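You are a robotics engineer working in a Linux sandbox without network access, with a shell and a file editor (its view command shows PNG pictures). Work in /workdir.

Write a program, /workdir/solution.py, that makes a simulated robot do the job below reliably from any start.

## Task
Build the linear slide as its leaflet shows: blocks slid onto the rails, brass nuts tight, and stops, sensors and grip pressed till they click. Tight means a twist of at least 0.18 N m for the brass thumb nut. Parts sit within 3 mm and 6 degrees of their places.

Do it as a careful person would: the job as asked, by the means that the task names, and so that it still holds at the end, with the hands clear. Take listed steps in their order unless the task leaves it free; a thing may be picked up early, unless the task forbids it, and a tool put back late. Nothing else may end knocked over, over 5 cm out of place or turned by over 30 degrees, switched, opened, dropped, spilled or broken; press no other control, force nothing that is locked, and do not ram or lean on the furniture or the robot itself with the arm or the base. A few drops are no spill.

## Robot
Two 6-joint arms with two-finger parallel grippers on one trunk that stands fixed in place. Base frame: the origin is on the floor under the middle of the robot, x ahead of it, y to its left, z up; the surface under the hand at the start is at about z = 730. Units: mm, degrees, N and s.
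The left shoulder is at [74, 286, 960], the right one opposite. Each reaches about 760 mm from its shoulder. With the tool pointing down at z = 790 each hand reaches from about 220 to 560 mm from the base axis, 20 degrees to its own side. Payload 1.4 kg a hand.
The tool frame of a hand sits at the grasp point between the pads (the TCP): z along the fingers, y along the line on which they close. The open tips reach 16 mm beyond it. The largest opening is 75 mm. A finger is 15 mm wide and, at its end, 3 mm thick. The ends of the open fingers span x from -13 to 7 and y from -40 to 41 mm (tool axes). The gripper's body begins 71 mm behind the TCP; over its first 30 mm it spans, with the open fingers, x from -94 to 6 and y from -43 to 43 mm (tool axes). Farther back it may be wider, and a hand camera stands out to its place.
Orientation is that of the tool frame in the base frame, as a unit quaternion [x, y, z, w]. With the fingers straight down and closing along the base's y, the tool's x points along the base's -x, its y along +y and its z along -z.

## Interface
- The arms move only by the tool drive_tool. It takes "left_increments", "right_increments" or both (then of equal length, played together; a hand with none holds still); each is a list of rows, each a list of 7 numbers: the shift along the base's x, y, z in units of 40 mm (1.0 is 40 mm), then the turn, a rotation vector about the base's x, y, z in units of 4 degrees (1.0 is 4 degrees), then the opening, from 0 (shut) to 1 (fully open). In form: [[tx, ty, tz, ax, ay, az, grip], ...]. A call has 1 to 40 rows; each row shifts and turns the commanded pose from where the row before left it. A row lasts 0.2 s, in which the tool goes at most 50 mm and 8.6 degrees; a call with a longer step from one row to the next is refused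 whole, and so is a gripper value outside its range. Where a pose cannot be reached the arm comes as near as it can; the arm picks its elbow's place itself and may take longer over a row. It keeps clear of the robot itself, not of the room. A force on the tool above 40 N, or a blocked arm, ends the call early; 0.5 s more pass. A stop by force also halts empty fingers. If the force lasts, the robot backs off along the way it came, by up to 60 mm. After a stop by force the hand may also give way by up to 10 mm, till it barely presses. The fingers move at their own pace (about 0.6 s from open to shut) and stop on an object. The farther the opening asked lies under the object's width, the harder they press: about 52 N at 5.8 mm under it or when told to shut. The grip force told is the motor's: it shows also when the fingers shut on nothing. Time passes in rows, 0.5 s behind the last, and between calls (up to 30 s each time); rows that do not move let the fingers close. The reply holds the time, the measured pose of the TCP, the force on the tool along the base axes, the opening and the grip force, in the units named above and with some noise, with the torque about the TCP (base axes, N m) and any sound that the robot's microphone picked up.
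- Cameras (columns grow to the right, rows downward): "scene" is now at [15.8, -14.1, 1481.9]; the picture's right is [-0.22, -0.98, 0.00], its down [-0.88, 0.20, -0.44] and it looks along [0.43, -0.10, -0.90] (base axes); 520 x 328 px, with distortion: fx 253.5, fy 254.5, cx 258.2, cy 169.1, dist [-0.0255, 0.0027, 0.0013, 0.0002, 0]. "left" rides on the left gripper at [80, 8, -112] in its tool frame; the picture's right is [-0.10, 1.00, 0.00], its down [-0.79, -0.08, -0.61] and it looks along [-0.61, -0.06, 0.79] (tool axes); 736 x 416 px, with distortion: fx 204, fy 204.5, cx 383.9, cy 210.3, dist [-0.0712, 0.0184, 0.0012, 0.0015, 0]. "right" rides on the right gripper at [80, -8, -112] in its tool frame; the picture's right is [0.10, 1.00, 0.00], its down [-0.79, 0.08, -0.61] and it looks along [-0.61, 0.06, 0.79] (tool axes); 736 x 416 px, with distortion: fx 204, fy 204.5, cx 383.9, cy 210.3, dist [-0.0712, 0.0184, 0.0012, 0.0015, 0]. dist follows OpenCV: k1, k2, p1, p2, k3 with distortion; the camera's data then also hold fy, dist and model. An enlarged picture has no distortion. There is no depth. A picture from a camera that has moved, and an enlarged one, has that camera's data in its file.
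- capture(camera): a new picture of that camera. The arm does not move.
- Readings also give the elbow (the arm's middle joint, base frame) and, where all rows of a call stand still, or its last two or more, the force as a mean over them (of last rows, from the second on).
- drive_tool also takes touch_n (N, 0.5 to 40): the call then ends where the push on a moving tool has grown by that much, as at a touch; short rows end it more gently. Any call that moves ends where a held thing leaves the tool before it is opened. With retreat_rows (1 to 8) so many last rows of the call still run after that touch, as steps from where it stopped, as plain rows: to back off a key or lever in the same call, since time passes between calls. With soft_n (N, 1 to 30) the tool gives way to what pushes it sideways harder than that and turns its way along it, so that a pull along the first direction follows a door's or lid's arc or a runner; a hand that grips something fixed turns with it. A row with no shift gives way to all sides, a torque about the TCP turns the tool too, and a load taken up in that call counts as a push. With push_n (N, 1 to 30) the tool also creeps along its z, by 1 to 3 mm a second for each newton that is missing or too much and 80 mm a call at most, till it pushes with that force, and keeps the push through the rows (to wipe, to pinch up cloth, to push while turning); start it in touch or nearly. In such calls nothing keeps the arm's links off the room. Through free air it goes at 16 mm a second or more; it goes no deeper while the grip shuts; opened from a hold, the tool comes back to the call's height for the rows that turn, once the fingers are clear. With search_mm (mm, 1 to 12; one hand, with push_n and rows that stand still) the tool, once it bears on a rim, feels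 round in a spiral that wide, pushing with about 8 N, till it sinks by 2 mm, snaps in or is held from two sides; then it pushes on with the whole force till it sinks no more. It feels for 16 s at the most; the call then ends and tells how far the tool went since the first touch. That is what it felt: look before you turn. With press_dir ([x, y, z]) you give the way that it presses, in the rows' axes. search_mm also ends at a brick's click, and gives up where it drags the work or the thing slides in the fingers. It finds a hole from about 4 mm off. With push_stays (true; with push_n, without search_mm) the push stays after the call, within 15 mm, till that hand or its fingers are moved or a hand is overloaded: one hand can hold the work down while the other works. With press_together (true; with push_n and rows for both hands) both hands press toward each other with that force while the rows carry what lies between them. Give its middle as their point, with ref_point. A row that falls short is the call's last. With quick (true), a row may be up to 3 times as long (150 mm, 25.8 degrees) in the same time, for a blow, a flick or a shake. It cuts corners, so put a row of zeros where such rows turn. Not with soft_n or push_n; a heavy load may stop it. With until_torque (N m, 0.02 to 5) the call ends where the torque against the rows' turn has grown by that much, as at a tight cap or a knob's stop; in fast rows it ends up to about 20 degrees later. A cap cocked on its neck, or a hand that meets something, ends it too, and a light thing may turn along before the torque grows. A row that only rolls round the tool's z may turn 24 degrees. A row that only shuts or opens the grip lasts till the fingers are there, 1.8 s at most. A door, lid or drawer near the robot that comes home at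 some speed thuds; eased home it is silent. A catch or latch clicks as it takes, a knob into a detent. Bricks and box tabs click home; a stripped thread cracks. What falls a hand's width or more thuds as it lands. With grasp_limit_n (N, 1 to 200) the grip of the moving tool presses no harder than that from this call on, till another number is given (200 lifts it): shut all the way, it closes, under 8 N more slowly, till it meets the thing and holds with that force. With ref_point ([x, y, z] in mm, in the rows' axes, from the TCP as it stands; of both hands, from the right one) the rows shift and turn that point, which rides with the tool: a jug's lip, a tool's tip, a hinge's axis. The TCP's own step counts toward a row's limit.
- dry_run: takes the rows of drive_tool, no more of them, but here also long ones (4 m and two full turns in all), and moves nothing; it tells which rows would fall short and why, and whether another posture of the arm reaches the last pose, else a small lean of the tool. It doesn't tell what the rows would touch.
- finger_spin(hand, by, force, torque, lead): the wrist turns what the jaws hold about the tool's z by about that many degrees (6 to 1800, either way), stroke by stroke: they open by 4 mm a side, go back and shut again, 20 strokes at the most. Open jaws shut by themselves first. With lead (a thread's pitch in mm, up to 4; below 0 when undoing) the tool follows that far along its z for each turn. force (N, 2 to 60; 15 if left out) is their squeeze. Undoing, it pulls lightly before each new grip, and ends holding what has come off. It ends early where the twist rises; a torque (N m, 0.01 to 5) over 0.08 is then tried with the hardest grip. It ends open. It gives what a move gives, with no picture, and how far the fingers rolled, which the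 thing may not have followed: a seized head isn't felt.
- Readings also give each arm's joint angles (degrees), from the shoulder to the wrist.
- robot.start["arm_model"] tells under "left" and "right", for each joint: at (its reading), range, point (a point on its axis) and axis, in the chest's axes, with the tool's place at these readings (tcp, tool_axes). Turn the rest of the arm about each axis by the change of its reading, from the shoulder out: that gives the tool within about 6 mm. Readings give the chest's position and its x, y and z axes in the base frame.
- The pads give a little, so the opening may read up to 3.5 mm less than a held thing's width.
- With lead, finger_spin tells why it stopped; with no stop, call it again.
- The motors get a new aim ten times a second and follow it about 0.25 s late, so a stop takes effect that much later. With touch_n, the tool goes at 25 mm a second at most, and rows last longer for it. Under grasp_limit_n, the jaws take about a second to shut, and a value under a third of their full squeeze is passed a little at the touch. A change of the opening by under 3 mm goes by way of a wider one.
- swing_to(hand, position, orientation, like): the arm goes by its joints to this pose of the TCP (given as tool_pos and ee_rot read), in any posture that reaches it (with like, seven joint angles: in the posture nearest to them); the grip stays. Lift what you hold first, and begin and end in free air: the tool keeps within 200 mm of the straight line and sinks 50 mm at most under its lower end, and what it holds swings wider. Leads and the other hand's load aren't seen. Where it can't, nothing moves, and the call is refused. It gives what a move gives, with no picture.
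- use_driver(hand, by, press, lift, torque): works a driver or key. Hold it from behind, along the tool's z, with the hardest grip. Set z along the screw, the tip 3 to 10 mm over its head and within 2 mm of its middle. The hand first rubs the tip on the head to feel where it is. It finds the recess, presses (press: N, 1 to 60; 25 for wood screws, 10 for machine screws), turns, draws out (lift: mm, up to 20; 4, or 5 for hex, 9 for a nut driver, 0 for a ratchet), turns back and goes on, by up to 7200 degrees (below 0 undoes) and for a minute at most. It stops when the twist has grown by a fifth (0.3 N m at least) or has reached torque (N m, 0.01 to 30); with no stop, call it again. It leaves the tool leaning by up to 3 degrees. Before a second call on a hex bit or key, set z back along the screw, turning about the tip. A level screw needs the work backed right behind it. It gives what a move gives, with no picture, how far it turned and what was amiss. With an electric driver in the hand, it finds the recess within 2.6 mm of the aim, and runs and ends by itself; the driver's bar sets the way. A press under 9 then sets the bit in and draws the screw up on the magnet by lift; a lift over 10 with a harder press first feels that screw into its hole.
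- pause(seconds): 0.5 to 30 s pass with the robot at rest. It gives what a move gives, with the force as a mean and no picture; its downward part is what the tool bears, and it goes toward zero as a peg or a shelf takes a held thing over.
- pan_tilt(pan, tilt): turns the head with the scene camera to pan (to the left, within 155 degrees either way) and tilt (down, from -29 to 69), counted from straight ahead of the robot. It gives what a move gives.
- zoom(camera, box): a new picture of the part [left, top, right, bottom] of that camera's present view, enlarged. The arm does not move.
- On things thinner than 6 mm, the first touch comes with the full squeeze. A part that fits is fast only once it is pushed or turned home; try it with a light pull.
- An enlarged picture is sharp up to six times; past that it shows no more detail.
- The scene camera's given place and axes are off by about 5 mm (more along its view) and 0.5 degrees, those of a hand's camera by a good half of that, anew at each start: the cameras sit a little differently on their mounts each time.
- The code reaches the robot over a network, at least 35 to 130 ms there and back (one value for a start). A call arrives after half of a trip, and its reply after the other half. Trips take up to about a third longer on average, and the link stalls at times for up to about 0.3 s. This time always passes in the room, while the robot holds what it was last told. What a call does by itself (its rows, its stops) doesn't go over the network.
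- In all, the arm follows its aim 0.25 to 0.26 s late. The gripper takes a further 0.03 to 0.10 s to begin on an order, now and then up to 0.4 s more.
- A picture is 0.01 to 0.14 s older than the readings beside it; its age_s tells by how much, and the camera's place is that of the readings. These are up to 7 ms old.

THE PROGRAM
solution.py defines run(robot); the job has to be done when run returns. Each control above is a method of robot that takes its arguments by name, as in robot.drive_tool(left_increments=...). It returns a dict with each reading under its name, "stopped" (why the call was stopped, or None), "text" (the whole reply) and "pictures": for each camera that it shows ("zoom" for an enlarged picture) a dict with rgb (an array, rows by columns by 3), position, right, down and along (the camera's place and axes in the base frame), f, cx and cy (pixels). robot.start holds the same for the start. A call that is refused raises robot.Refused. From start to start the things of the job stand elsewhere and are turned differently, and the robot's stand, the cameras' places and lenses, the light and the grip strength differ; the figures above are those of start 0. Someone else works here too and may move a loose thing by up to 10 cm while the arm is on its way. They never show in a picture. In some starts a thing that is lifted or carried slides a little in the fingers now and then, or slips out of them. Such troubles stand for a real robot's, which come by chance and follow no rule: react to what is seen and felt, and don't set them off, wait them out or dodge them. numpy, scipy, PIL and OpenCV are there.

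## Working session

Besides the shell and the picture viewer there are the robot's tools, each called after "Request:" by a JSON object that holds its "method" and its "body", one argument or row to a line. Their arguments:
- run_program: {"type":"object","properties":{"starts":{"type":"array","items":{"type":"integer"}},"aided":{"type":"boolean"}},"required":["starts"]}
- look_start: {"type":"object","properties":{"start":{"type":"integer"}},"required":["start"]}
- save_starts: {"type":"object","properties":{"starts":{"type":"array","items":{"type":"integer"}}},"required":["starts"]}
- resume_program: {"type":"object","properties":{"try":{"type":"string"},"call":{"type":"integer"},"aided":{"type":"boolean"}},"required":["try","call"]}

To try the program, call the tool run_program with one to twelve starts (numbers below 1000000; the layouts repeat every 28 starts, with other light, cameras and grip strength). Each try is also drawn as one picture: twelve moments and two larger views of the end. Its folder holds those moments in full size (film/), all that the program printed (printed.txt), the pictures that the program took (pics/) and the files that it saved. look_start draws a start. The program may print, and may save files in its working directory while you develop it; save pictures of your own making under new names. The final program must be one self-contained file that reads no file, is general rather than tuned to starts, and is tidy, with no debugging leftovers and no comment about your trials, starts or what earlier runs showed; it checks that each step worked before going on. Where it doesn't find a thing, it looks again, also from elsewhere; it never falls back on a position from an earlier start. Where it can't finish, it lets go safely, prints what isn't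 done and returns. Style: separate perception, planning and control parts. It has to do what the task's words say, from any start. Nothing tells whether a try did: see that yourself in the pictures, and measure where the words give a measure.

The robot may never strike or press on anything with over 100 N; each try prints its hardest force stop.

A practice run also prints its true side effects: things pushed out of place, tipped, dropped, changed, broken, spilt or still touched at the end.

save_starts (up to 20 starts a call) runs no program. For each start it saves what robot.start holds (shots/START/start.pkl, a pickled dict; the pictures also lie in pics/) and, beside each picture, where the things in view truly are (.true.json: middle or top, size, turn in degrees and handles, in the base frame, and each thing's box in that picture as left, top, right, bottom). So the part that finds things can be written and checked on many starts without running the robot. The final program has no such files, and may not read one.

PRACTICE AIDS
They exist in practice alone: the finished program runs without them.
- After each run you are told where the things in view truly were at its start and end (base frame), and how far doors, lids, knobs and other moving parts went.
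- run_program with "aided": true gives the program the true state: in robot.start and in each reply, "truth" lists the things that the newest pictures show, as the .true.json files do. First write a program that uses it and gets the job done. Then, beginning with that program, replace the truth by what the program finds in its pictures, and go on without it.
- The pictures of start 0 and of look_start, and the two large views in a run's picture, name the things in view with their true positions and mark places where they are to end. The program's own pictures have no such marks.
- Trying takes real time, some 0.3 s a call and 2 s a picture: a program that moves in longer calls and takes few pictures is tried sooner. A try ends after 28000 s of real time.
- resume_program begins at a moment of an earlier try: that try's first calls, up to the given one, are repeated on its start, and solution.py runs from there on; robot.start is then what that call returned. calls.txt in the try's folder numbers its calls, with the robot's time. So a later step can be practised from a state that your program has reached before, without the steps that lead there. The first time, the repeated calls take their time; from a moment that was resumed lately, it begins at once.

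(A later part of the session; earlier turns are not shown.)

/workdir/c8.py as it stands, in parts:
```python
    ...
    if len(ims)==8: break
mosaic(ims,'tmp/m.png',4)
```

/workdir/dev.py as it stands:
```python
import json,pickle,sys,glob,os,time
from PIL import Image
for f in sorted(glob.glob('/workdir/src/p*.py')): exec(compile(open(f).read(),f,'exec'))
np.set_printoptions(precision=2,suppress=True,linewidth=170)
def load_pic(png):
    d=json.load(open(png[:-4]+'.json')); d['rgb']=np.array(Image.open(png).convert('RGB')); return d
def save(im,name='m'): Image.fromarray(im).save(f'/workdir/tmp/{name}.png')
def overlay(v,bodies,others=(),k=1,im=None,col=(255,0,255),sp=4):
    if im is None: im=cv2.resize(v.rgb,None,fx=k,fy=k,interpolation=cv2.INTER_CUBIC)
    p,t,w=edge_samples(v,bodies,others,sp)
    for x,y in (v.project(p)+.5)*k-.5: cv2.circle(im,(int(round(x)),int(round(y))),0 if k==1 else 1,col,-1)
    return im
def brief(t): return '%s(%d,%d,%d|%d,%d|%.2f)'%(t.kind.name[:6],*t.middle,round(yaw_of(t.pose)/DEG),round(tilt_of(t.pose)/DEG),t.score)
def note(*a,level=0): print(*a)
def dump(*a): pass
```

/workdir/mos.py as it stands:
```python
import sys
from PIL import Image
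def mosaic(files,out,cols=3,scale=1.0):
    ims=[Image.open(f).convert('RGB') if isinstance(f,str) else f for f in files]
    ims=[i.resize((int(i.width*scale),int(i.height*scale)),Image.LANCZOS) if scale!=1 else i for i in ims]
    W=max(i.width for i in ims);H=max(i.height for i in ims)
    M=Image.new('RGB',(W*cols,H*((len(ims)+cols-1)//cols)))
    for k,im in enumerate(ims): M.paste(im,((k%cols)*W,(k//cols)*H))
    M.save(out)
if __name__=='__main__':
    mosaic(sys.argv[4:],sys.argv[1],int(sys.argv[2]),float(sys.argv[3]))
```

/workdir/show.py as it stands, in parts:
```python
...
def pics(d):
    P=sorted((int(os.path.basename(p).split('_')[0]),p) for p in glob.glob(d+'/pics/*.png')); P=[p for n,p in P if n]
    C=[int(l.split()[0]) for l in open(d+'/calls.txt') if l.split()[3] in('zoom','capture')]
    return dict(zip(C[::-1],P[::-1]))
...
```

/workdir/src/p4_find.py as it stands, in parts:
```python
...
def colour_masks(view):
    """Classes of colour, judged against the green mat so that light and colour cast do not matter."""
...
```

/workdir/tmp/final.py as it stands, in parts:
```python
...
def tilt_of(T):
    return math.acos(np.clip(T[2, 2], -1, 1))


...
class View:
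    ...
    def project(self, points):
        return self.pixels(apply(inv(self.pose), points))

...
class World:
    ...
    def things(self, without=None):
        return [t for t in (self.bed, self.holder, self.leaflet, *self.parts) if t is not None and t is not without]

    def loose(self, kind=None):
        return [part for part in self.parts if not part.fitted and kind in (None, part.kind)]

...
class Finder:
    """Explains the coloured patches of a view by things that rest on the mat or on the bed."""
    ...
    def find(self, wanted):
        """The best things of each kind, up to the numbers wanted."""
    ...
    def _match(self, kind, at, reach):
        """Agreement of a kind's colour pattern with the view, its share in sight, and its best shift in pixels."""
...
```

```bash
cd /workdir && export OMP_NUM_THREADS=1; for r in 023_start{0,1,7} 024_start{4,5,6,10} 030_start{2,8,9,11,14,17,19}; do echo -n "$r: "; ./L $r 0 9999 'LEG grip|see grip|held grip|search.*grip' | head -14 | awk '$3=="LEG"{printf "%s %s ",$1,$4} $3=="see"{printf "s%s ",$6} $3=="held"{printf "h%s ",$5} $3=="search"{printf "SEARCH "}' ; echo; done; ./L 030_start9 1100 1204 'see grip|held grip' | cut -d' ' -f1,3 | tr '\n' ' '; sed -n '/^class Finder/,/^def read_layout/p' src/p4_find.py
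```

```text
023_start0: 752 grip(478,187,743|0,0|0.96) s0.91 s0.93 s0.96 h0.95 h0.94 h0.94 
023_start1: SEARCH SEARCH SEARCH 780 grip(260,228,742|0,0|0.98) s0.89 s0.91 s0.93 h0.97 h0.91 h0.92 
023_start7: SEARCH 1089 grip(294,219,743|0,0|0.96) s0.99 s0.98 s0.99 h0.90 h0.95 h0.96 
024_start4: 1119 grip(260,470,742|-162,90|0.70) s0.47 SEARCH 1124 grip(261,472,742|0,0|0.93) s0.91 s0.93 s0.96 h0.95 h0.93 h0.93 
024_start5: 1142 grip(218,407,743|0,0|0.90) s0.96 s0.99 s0.94 h0.91 h0.88 h0.89 
024_start6: 1287 grip(669,140,743|0,0|0.95) s0.98 s0.97 s0.97 h0.97 h0.89 h0.93 
024_start10: 1641 grip(447,302,743|0,0|0.97) s0.95 s0.94 s0.96 h0.95 h0.94 h0.95 
030_start2: 1096 grip(413,346,743|0,0|0.98) s0.96 s0.97 s0.97 h0.96 h0.93 h0.94 h0.94 
030_start8: SEARCH 1095 grip(299,136,742|-96,90|0.72) s0.56 SEARCH 1121 grip(298,134,742|-111,90|0.71) s0.57 SEARCH 1126 grip(300,139,742|-103,90|0.66) s0.41 SEARCH 1133 grip(299,141,742|0,0|1.00) s0.95 s0.95 s0.97 
030_start9: 1100 grip(389,388,742|180,180|0.68) s0.55 s0.55 1119 grip(388,388,742|-180,180|0.68) s0.53 s0.53 1136 grip(388,388,742|-180,180|0.67) s0.35 s0.53 1153 grip(388,388,742|-180,180|0.67) s0.55 s0.66 s0.69 s0.77 
030_start11: 1019 grip(318,383,742|179,180|0.67) s0.33 s0.51 SEARCH 1024 grip(318,385,743|0,0|1.00) s0.90 s0.99 s0.93 h0.95 h0.95 h0.96 h0.92 
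030_start14: 1272 grip(548,265,743|0,0|0.98) s0.97 s0.98 s0.98 h0.96 h0.96 h0.97 h0.97 
030_start17: 1145 grip(567,205,743|0,0|0.96) s0.96 s0.98 s0.99 h0.97 h0.83 h0.97 h0.97 
030_start19: 1394 grip(618,-25,743|0,0|0.95) s0.98 s0.99 s0.89 h0.94 h0.97 h0.98 
1105 see 1105 see 1122 see 1122 see 1139 see 1139 see 1156 see 1156 see 1162 see 1168 see 1178 held 1185 see 1187 see 1190 see 1198 held 1198 held 1200 held 1204 held class Finder:
    """Explains the coloured patches of a view by things that rest on the mat or on the bed."""

    def __init__(self, view, world, known, screens=()):
        self.view, self.world, self.masks = view, world, colour_masks(view)
        self.masks["light"] &= self.masks["white"] | over_mat(view, world, 0)
        self.others = [body for body in (TRUNK, world.leaflet, *screens) if body is not None]
        self.unknown = hidden_by(view, self.others)
        for mask in self.masks.values():
            mask &= ~self.unknown
        for thing in known:
            if thing is not world.leaflet and thing.in_view(view):
                self._account_for(thing)

    def _account_for(self, thing):
        covered = silhouette(self.view, thing)
        for colour in (thing.kind.colour, "light", "dark")[:1 if thing.kind is BED else 3]:
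            self.masks[colour] &= ~covered
        if thing.kind.size < 100:
            self.unknown |= covered
        self.others.append(thing)

    def find(self, wanted):
        """The best things of each kind, up to the numbers wanted."""
        found = []
        for colour in dict.fromkeys(kind.colour for kind, count in wanted.items() if count > 0):
            kinds = [kind for kind in wanted if kind.colour == colour]
            for pixels in itertools.islice(blobs(self.masks[colour], 20), 25):
                for _ in range(4):
                    pixels = pixels[self.masks[colour][pixels[:, 1], pixels[:, 0]]]
                    thing = self._explain(pixels, kinds) if len(pixels) >= 20 else None
                    if thing is None:
                        break
                    found.append(thing)
                    self._account_for(thing)
        found.sort(key=lambda thing: -thing.score)
        return [thing for kind, count in wanted.items() for thing in [t for t in found if t.kind is kind][:count]]

    def _explain(self, pixels, kinds):
        view = self.view
        pixel = pixels[np.argmin(np.sum((pixels - pixels.mean(0)) ** 2, 1))]
        spot = view.on_level([pixel], MAT_Z + 20)[0]
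        if self.world.on_mat(spot) < -45:
            return None
        area = len(pixels) / view.scale_at(spot) ** 2
        things = []
        for kind in kinds:
            if not 1.2 * kind.size < area < 3 * kind.size ** 2:
                continue
            for rest in kind.rests:
                guesses = []
                for yaw in self._yaws(kind, rest, pixels):
                    at = self._placed(kind, rest, yaw, pixel)
                    score, _, shift = self._match(kind, at, 0.55)
                    guesses.append((score, self._placed(kind, rest, yaw, pixel + shift)))
                guesses.sort(key=lambda guess: -guess[0])
                things += [Thing(kind, at, score) for score, at in guesses[:2] if score > 0.3]
        floor = max([thing.score for thing in things], default=0) - 0.25
        things = [self._refined(thing) for thing in things if thing.score > floor]
        best = max(things, key=lambda thing: thing.score, default=None)
        return best if best is not None and best.score > 0.66 and self.world.on_mat(best.middle) > -30 else None

    def _yaws(self, kind, rest, pixels):
        upright = abs(rest[2, 2]) > 0.99
        if upright and kind.folds == 0:
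            return [0.0]
        period = 360 // kind.folds if upright else 360
        if kind.size < 100:
            return np.arange(0, period, 20) * DEG
        spots = self.view.on_level(cv2.convexHull(pixels.astype(np.int32)), MAT_Z + 12)[:, :2]
        return (cv2.minAreaRect(spots.astype(np.float32))[2] + np.arange(0, period, 90)) * DEG

    def _placed(self, kind, rest, yaw, pixel):
        """The resting pose whose middle shows at a pixel."""
        height, level = apply(rest, kind.middle)[2], MAT_Z
        if kind.size < 180:
            for rise in (47.0, BED_TOP):
                spot = self.view.on_level([pixel], MAT_Z + rise + height)[0]
                if abs(self.world.ground(spot) - MAT_Z - rise) < 6:
                    level = self.world.ground(spot)
                    break
        if kind is STOP and rest[2, 2] > 0.9 and self.world.holder is not None:
            hanging = MAT_Z + HOLDER_TOP - PIN_LENGTH
            if self.world.holder.distance(self.view.on_level([pixel], hanging + height)[0] - 15 * UP) < 11:
                level = hanging
        spot = self.view.on_level([pixel], level + height)[0]
        return flat_pose(spot[0], spot[1], level, yaw) @ rest

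    def _match(self, kind, at, reach):
        """Agreement of a kind's colour pattern with the view, its share in sight, and its best shift in pixels."""
        view, middle = self.view, apply(at, kind.middle)
        size = kind.size * view.scale_at(middle)
        shrink = min(1.5, (50 if kind.size < 100 else 130) / size)
        half, pad = int(0.75 * size * shrink) + 5, int(reach * size * shrink)
        centre, to_camera = view.project(middle), inv(view.pose) @ at
        patches = [(apply(to_camera, corners), tint) for corners, tint in kind.shape.patches]
        paint = np.zeros((2 * half + 1,) * 2, np.uint8)
        for local, tint in sorted(patches, key=lambda patch: (patch[1] != 0, -norm(patch[0].mean(0)))):
            fill(paint, (view.pixels(local) - centre) * shrink + half, tint + 2)
        sure = cv2.erode((paint == 3).astype(np.float32), np.ones((3, 3)))
        ring = cv2.dilate((paint > 0).astype(np.float32), np.ones((7, 7))) * (paint == 0)
        other = cv2.erode((paint == 1).astype(np.float32), np.ones((2, 2)))
        pattern = (sure / (sure.sum() + 1) - 0.6 * ring / (ring.sum() + 1) - 0.4 * other / (other.sum() + 25))
        window = np.array([[shrink, 0, half + pad - centre[0] * shrink], [0, shrink, half + pad - centre[1] * shrink]])
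        x, y = np.clip(centre - (half + pad) / shrink - 2, 0, (view.width - 2, view.height - 2)).astype(int)
        crop = np.s_[y:y + int(2 * (half + pad) / shrink) + 6, x:x + int(2 * (half + pad) / shrink) + 6]
        window[:, 2] += (x * shrink, y * shrink)
        signs = np.where(self.masks[kind.colour][crop], 1, self.unknown[crop] - 1.0).astype(np.float32)
        signs = cv2.warpAffine(signs, window, (2 * (half + pad) + 1,) * 2)
        _, score, _, (x, y) = cv2.minMaxLoc(cv2.matchTemplate(signs, pattern, cv2.TM_CCORR))
        known = signs[y:y + len(paint), x:x + len(paint)] != 0
        weight = max(np.abs(pattern)[known].sum(), 0.6 * np.abs(pattern).sum())
        return score / weight, sure[known].sum() / (sure.sum() + 1), np.array([x - pad, y - pad]) / shrink

    def _refined(self, guess):
        kind, upright = guess.kind, tilt_of(guess.pose) < 0.1
        cov = slack((1.5 + kind.size / 60,) * 2 + (0,), (0, 0, 9 if kind.size < 100 else 2))
        fit = locate_part(self.view, guess, self.others, guess.middle, cov)
        at = fit.motion @ guess.pose
        agreement, share, _ = self._match(kind, at, 0)
        doubt = 0 if upright else {STOP: 0.0, GRIP: 0.2}.get(kind, 0.06)
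        return Thing(kind, at, (agreement + fit.support) / 2 - doubt - max(0.65 - share, 0))


def bar_reads_forward(view, at):
    """Above 0 if the scale bar's figures, its darkest marks, lie on the side of its -y."""
    across = np.arange(-5.5, 5.6, 0.5)
    grid = np.stack(np.meshgrid(np.arange(-52, 52, 0.5), across, [14.0]), -1)[:, :, 0]
    face = cv2.remap(view.rgb, view.project(apply(at, grid)).astype(np.float32), None, cv2.INTER_LINEAR).mean(2)
    darkness = np.percentile(face, 90, axis=1) - np.percentile(face, 15, axis=1)
    return -float(darkness @ np.sign(across) / (darkness.sum() + 1e-6))


def read_layout(view, world):
```

```bash
cd /workdir && export OMP_NUM_THREADS=1; cat > c18.py <<'E'
from dev import *
import dev,devrun
from mos import mosaic
dev.note=lambda *a,level=0:None
ims=[]
orig=Finder._refined
def ref(s,g):
    t=orig(s,g)
    if g.kind is GRIP:
        a,sh,_=s._match(GRIP,t.pose,0); d=0 if tilt_of(g.pose)<.1 else .2
        print('   ',brief(t),'guess %.2f agree %.2f support %.2f share %.2f'%(g.score,a,2*(t.score+d+max(.65-sh,0))-a,sh))
    return t
Finder._refined=ref
for r in sys.argv[1:]:
    f=sorted(glob.glob('runs/%s/v/*_survey.pkl'%r))[0]; v,w=devrun.get(f); v.rgb=np.array(Image.open('runs/%s/v/survey%s.png'%(r,os.path.basename(f)[:4])))
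    g=w.loose(GRIP)[0]; w.parts.remove(g); print(r,brief(g))
    F=Finder(v,w,w.things()); m=F.masks['dark'].copy(); got=F.find({GRIP:1}); print('  ->',[brief(t) for t in got])
    c=v.project(g.middle).astype(int); im=(255*(v.rgb/255.)**.6).astype(np.uint8); s=np.s_[c[1]-35:c[1]+35,c[0]-35:c[0]+35]
    ims+= [Image.fromarray(np.hstack([im[s],np.dstack([m[s]*255]*3).astype(np.uint8)])).resize((560,280),Image.BICUBIC)]
mosaic(ims,'tmp/m.png',2)
E
python c18.py 030_start9 030_start8 030_start11 024_start4
```

```text
030_start9 grip(389,388,742|180,180|0.68)
    grip(380,378,742|0,0|0.57) guess 0.90 agree 0.87 support 0.28 share 1.00
    grip(390,389,742|-153,90|0.65) guess 0.97 agree 0.98 support 0.72 share 1.00
    grip(390,389,742|-120,90|0.63) guess 0.95 agree 0.97 support 0.68 share 1.00
    grip(389,388,742|180,180|0.68) guess 0.97 agree 0.97 support 0.79 share 1.00
    grip(293,440,742|140,90|0.10) guess 0.97 agree 0.05 support 0.56 share 0.93
    grip(482,461,742|134,90|-0.31) guess 1.00 agree 1.00 support 0.08 share 0.00
    grip(482,461,742|-41,90|-0.24) guess 1.00 agree 1.00 support 0.21 share 0.00
    grip(395,-436,742|-144,90|-0.32) guess 1.00 agree 1.00 support 0.06 share 0.00
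    grip(395,-439,742|-145,90|-0.35) guess 1.00 agree 1.00 support 0.00 share 0.00
  -> ['grip(389,388,742|180,180|0.68)']Traceback (most recent call last):
  File "/workdir/c18.py", line 16, in <module>
    g=w.loose(GRIP)[0]; w.parts.remove(g); print(r,brief(g))
      ~~~~~~~~~~~~~^^^
IndexError: list index out of range
```

View /workdir/tmp/m.png

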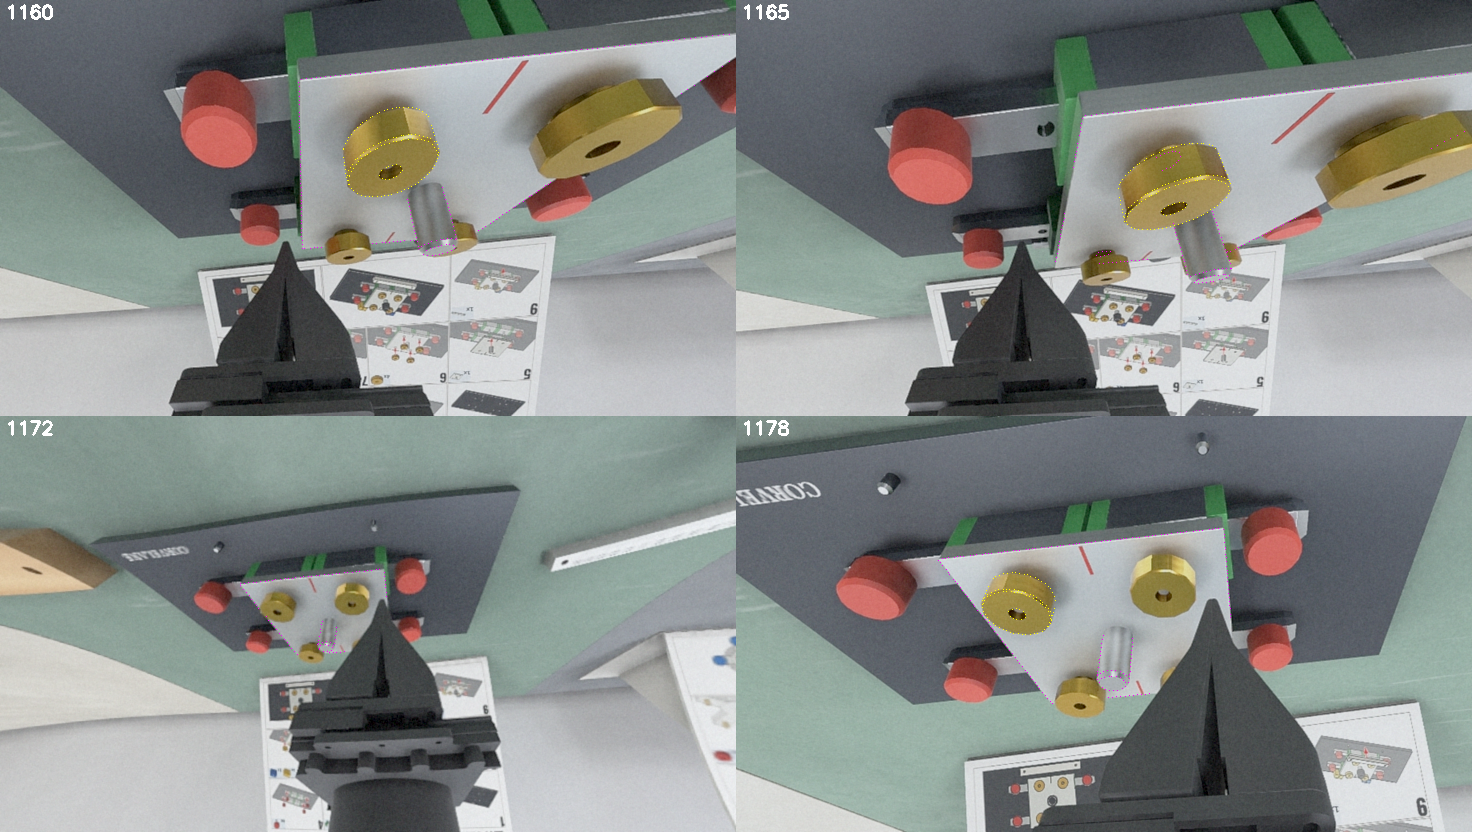

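```bash
cd /workdir && export OMP_NUM_THREADS=1; cat > c18.py <<'E'
from dev import *
import dev,devrun,show,json
from mos import mosaic
dev.note=lambda *a,level=0:None
ims=[]
for r,xy in (('030_start9',(389,388)),('030_start8',(299,141)),('030_start11',(318,385)),('024_start4',(261,472))):
    f=sorted(glob.glob('runs/%s/v/*_survey.pkl'%r))[0]; v,w=devrun.get(f); v.rgb=np.array(Image.open('runs/%s/v/survey%s.png'%(r,os.path.basename(f)[:4])))
    m=colour_masks(v)['dark']
    c=v.project(np.r_[xy,743.]).astype(int); im=(255*(v.rgb/255.)**.6).astype(np.uint8); s=np.s_[c[1]-35:c[1]+35,c[0]-35:c[0]+35]
    ims+= [Image.fromarray(np.hstack([im[s],np.dstack([m[s]*255]*3).astype(np.uint8)])).resize((560,240),Image.BICUBIC)]
for r,n in (('030_start9',1107),('030_start8',1126)):
    im=np.array(Image.open(show.pics('runs/'+r)[n]).convert('RGB')); v.rgb=im; m=colour_masks(v)['dark']
    ims+=[Image.fromarray(np.hstack([(255*(im/255.)**.6).astype(np.uint8)[:,120:620],np.dstack([m*255]*3).astype(np.uint8)[:,120:620]])).resize((560,240))]
W=Image.new('RGB',(1120,720))
for i,im in enumerate(ims): W.paste(im,(i%2*560,i//2*240))
W.save('tmp/m.png')
E
python c18.py; grep -n '"dark"' src/p4_find.py; grep -n "^def blobs" -A14 src/p4_find.py
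```

```text
163:            "dark": (level < 0.72) & (g < 1.06 * b) & (b < 1.45 * r) & (r < 1.3 * g) | (level < 0.4),
259:        for colour in (thing.kind.colour, "light", "dark")[:1 if thing.kind is BED else 3]:
167:def blobs(mask, least):
168-    """The pixels of each patch of a mask with at least so many of them, the largest first."""
169-    _, labels, stats, _ = cv2.connectedComponentsWithStats(mask.astype(np.uint8), connectivity=4)
170-    for i in np.argsort(-stats[1:, 4]) + 1:
171-        x, y, w, h, area = stats[i]
172-        if area >= least:
173-            yield np.argwhere(labels[y:y + h, x:x + w] == i)[:, ::-1] + (x, y)
174-
175-
176-def fill(image, pixels, value):
177-    hull = cv2.convexHull(np.round(np.clip(pixels, -3000, 5000) * 16).astype(np.int32))
178-    cv2.fillConvexPoly(image, hull, value, shift=4)
179-
180-
181-def silhouette(view, body):
```

View /workdir/tmp/m.png

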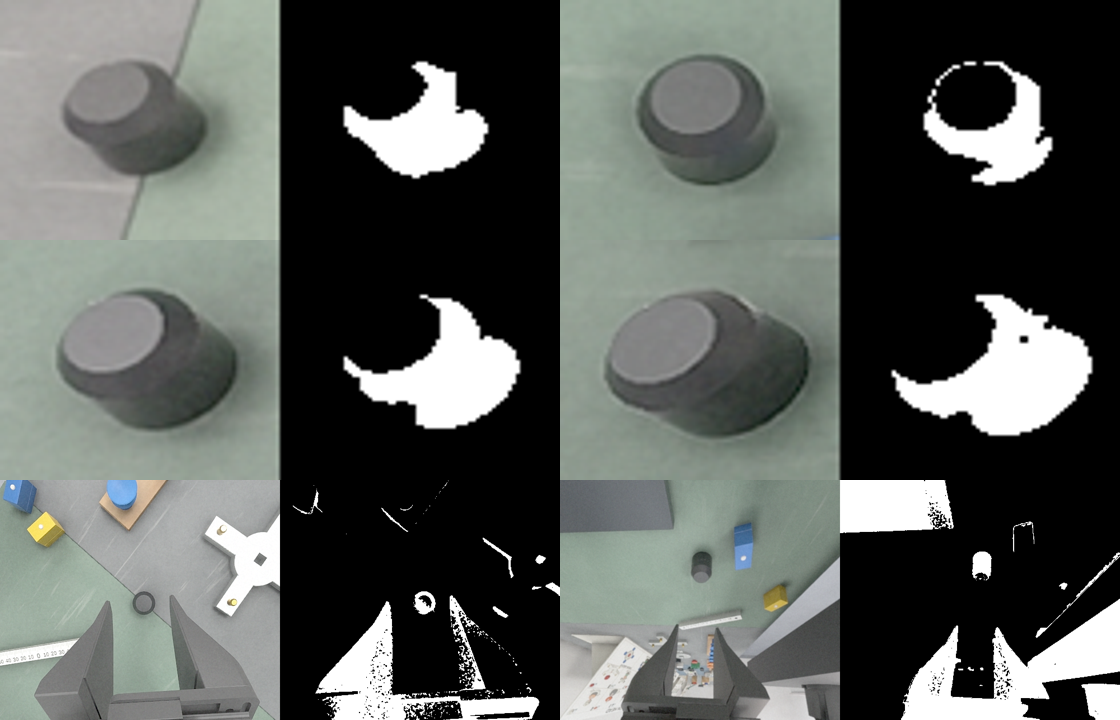

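```bash
cd /workdir && ls && wc -l src/*.py && ls tries 2>/dev/null | tail -20; cat L N J T | head -60
```

```text
J
L
N
T
__pycache__
b10.py
build.py
c1.py
c10.py
c11.py
c12.py
c13.py
c14.py
c15.py
c16.py
c17.py
c18.py
c2.py
c3.py
c4.py
c5.py
c6.py
c7.py
c8.py
c9.py
crop.py
dev.py
devrun.py
e1.py
e2.py
e3.py
e4.py
e5.py
ed.py
exp.py
fitdims.py
mos.py
old
pics
plot.py
runs
shots
show.py
sol_dev.py
sol_nut.py
sol_nut2.py
solution.py
src
start0
tmp
why.py
   205 src/p0_head.py
   133 src/p1_shapes.py
   212 src/p2_kinds.py
   262 src/p3_view.py
   390 src/p4_find.py
   355 src/p5_arm.py
   261 src/p6_eyes.py
   292 src/p7_plan.py
   319 src/p8_skills.py
   322 src/p9_job.py
  2751 total
#!/bin/bash
# L run from to [pattern]
f=$(ls -d runs/$1)/log.txt
grep '^0|' $f | awk -F'[| ]' -v a=$2 -v b=$3 '$2>=a && $2<=b' | cut -c3- | grep -E "${4:-.}" | sed -E 's/ +/ /g; s/\[ /[/g; s/ \]/]/g; s/([0-9]\.[0-9])[0-9]([] ])/\1\2/3g'
#!/bin/bash
# N run : nut summary
./L $1 0 9000 'strokes|gap|turned|square|SITE (nut|grip|blue|yel)' | awk '{k=$3; if(k=="strokes"){printf "\n%s S %s %.0f/%.0f:",$1,substr($4,1,1),$5,$7} else if(k=="gap"){printf " g%s",$4} else if(k=="turned"){printf " %s:%s",$4,substr($6,2)} else if(k=="square"){s=$4 $5 $6 $7; split(s,a,/[][,]/); if(p!="square"){printf "\n%s sq",$1;c=0}; if(c++%4==0)printf " %s:%s%s%s%s",$1,a[2],a[3],a[4],a[5]} else {printf "\n%s %s",$1,$4}; p=k}' | sed 's/np.float64//g'; echo
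#!/bin/bash
./L $1 0 9999 'jog|square|TARGET|TROUBLE|STOPPED|pop|settle' | awk '$3=="square"{sq=$0;seen=1;next} !seen{next} $3=="jog"{printf "%.1f:%.1f/%s ",$4,$5,$6; z=$7; j=1; next} j{print "z",z; print "   "sq; j=0} $3!="settle"{print $0} END{print "\nend",sq}'
#!/bin/bash
# T run from to [pattern] : level 0+1 log, short
awk -F'[| ]' -v a=$2 -v b=$3 '$1<2 && $2>=a && $2<=b' runs/$1/log.txt | grep -E "${4:-trim|follow}" | cut -c3-250 | sed -E 's/ +/ /g; s/ lead \[.*//; s/\[ /[/g; s/ \]/]/g; s/-?0\.(0[0-9]?)?([] ])/0\2/g'
```

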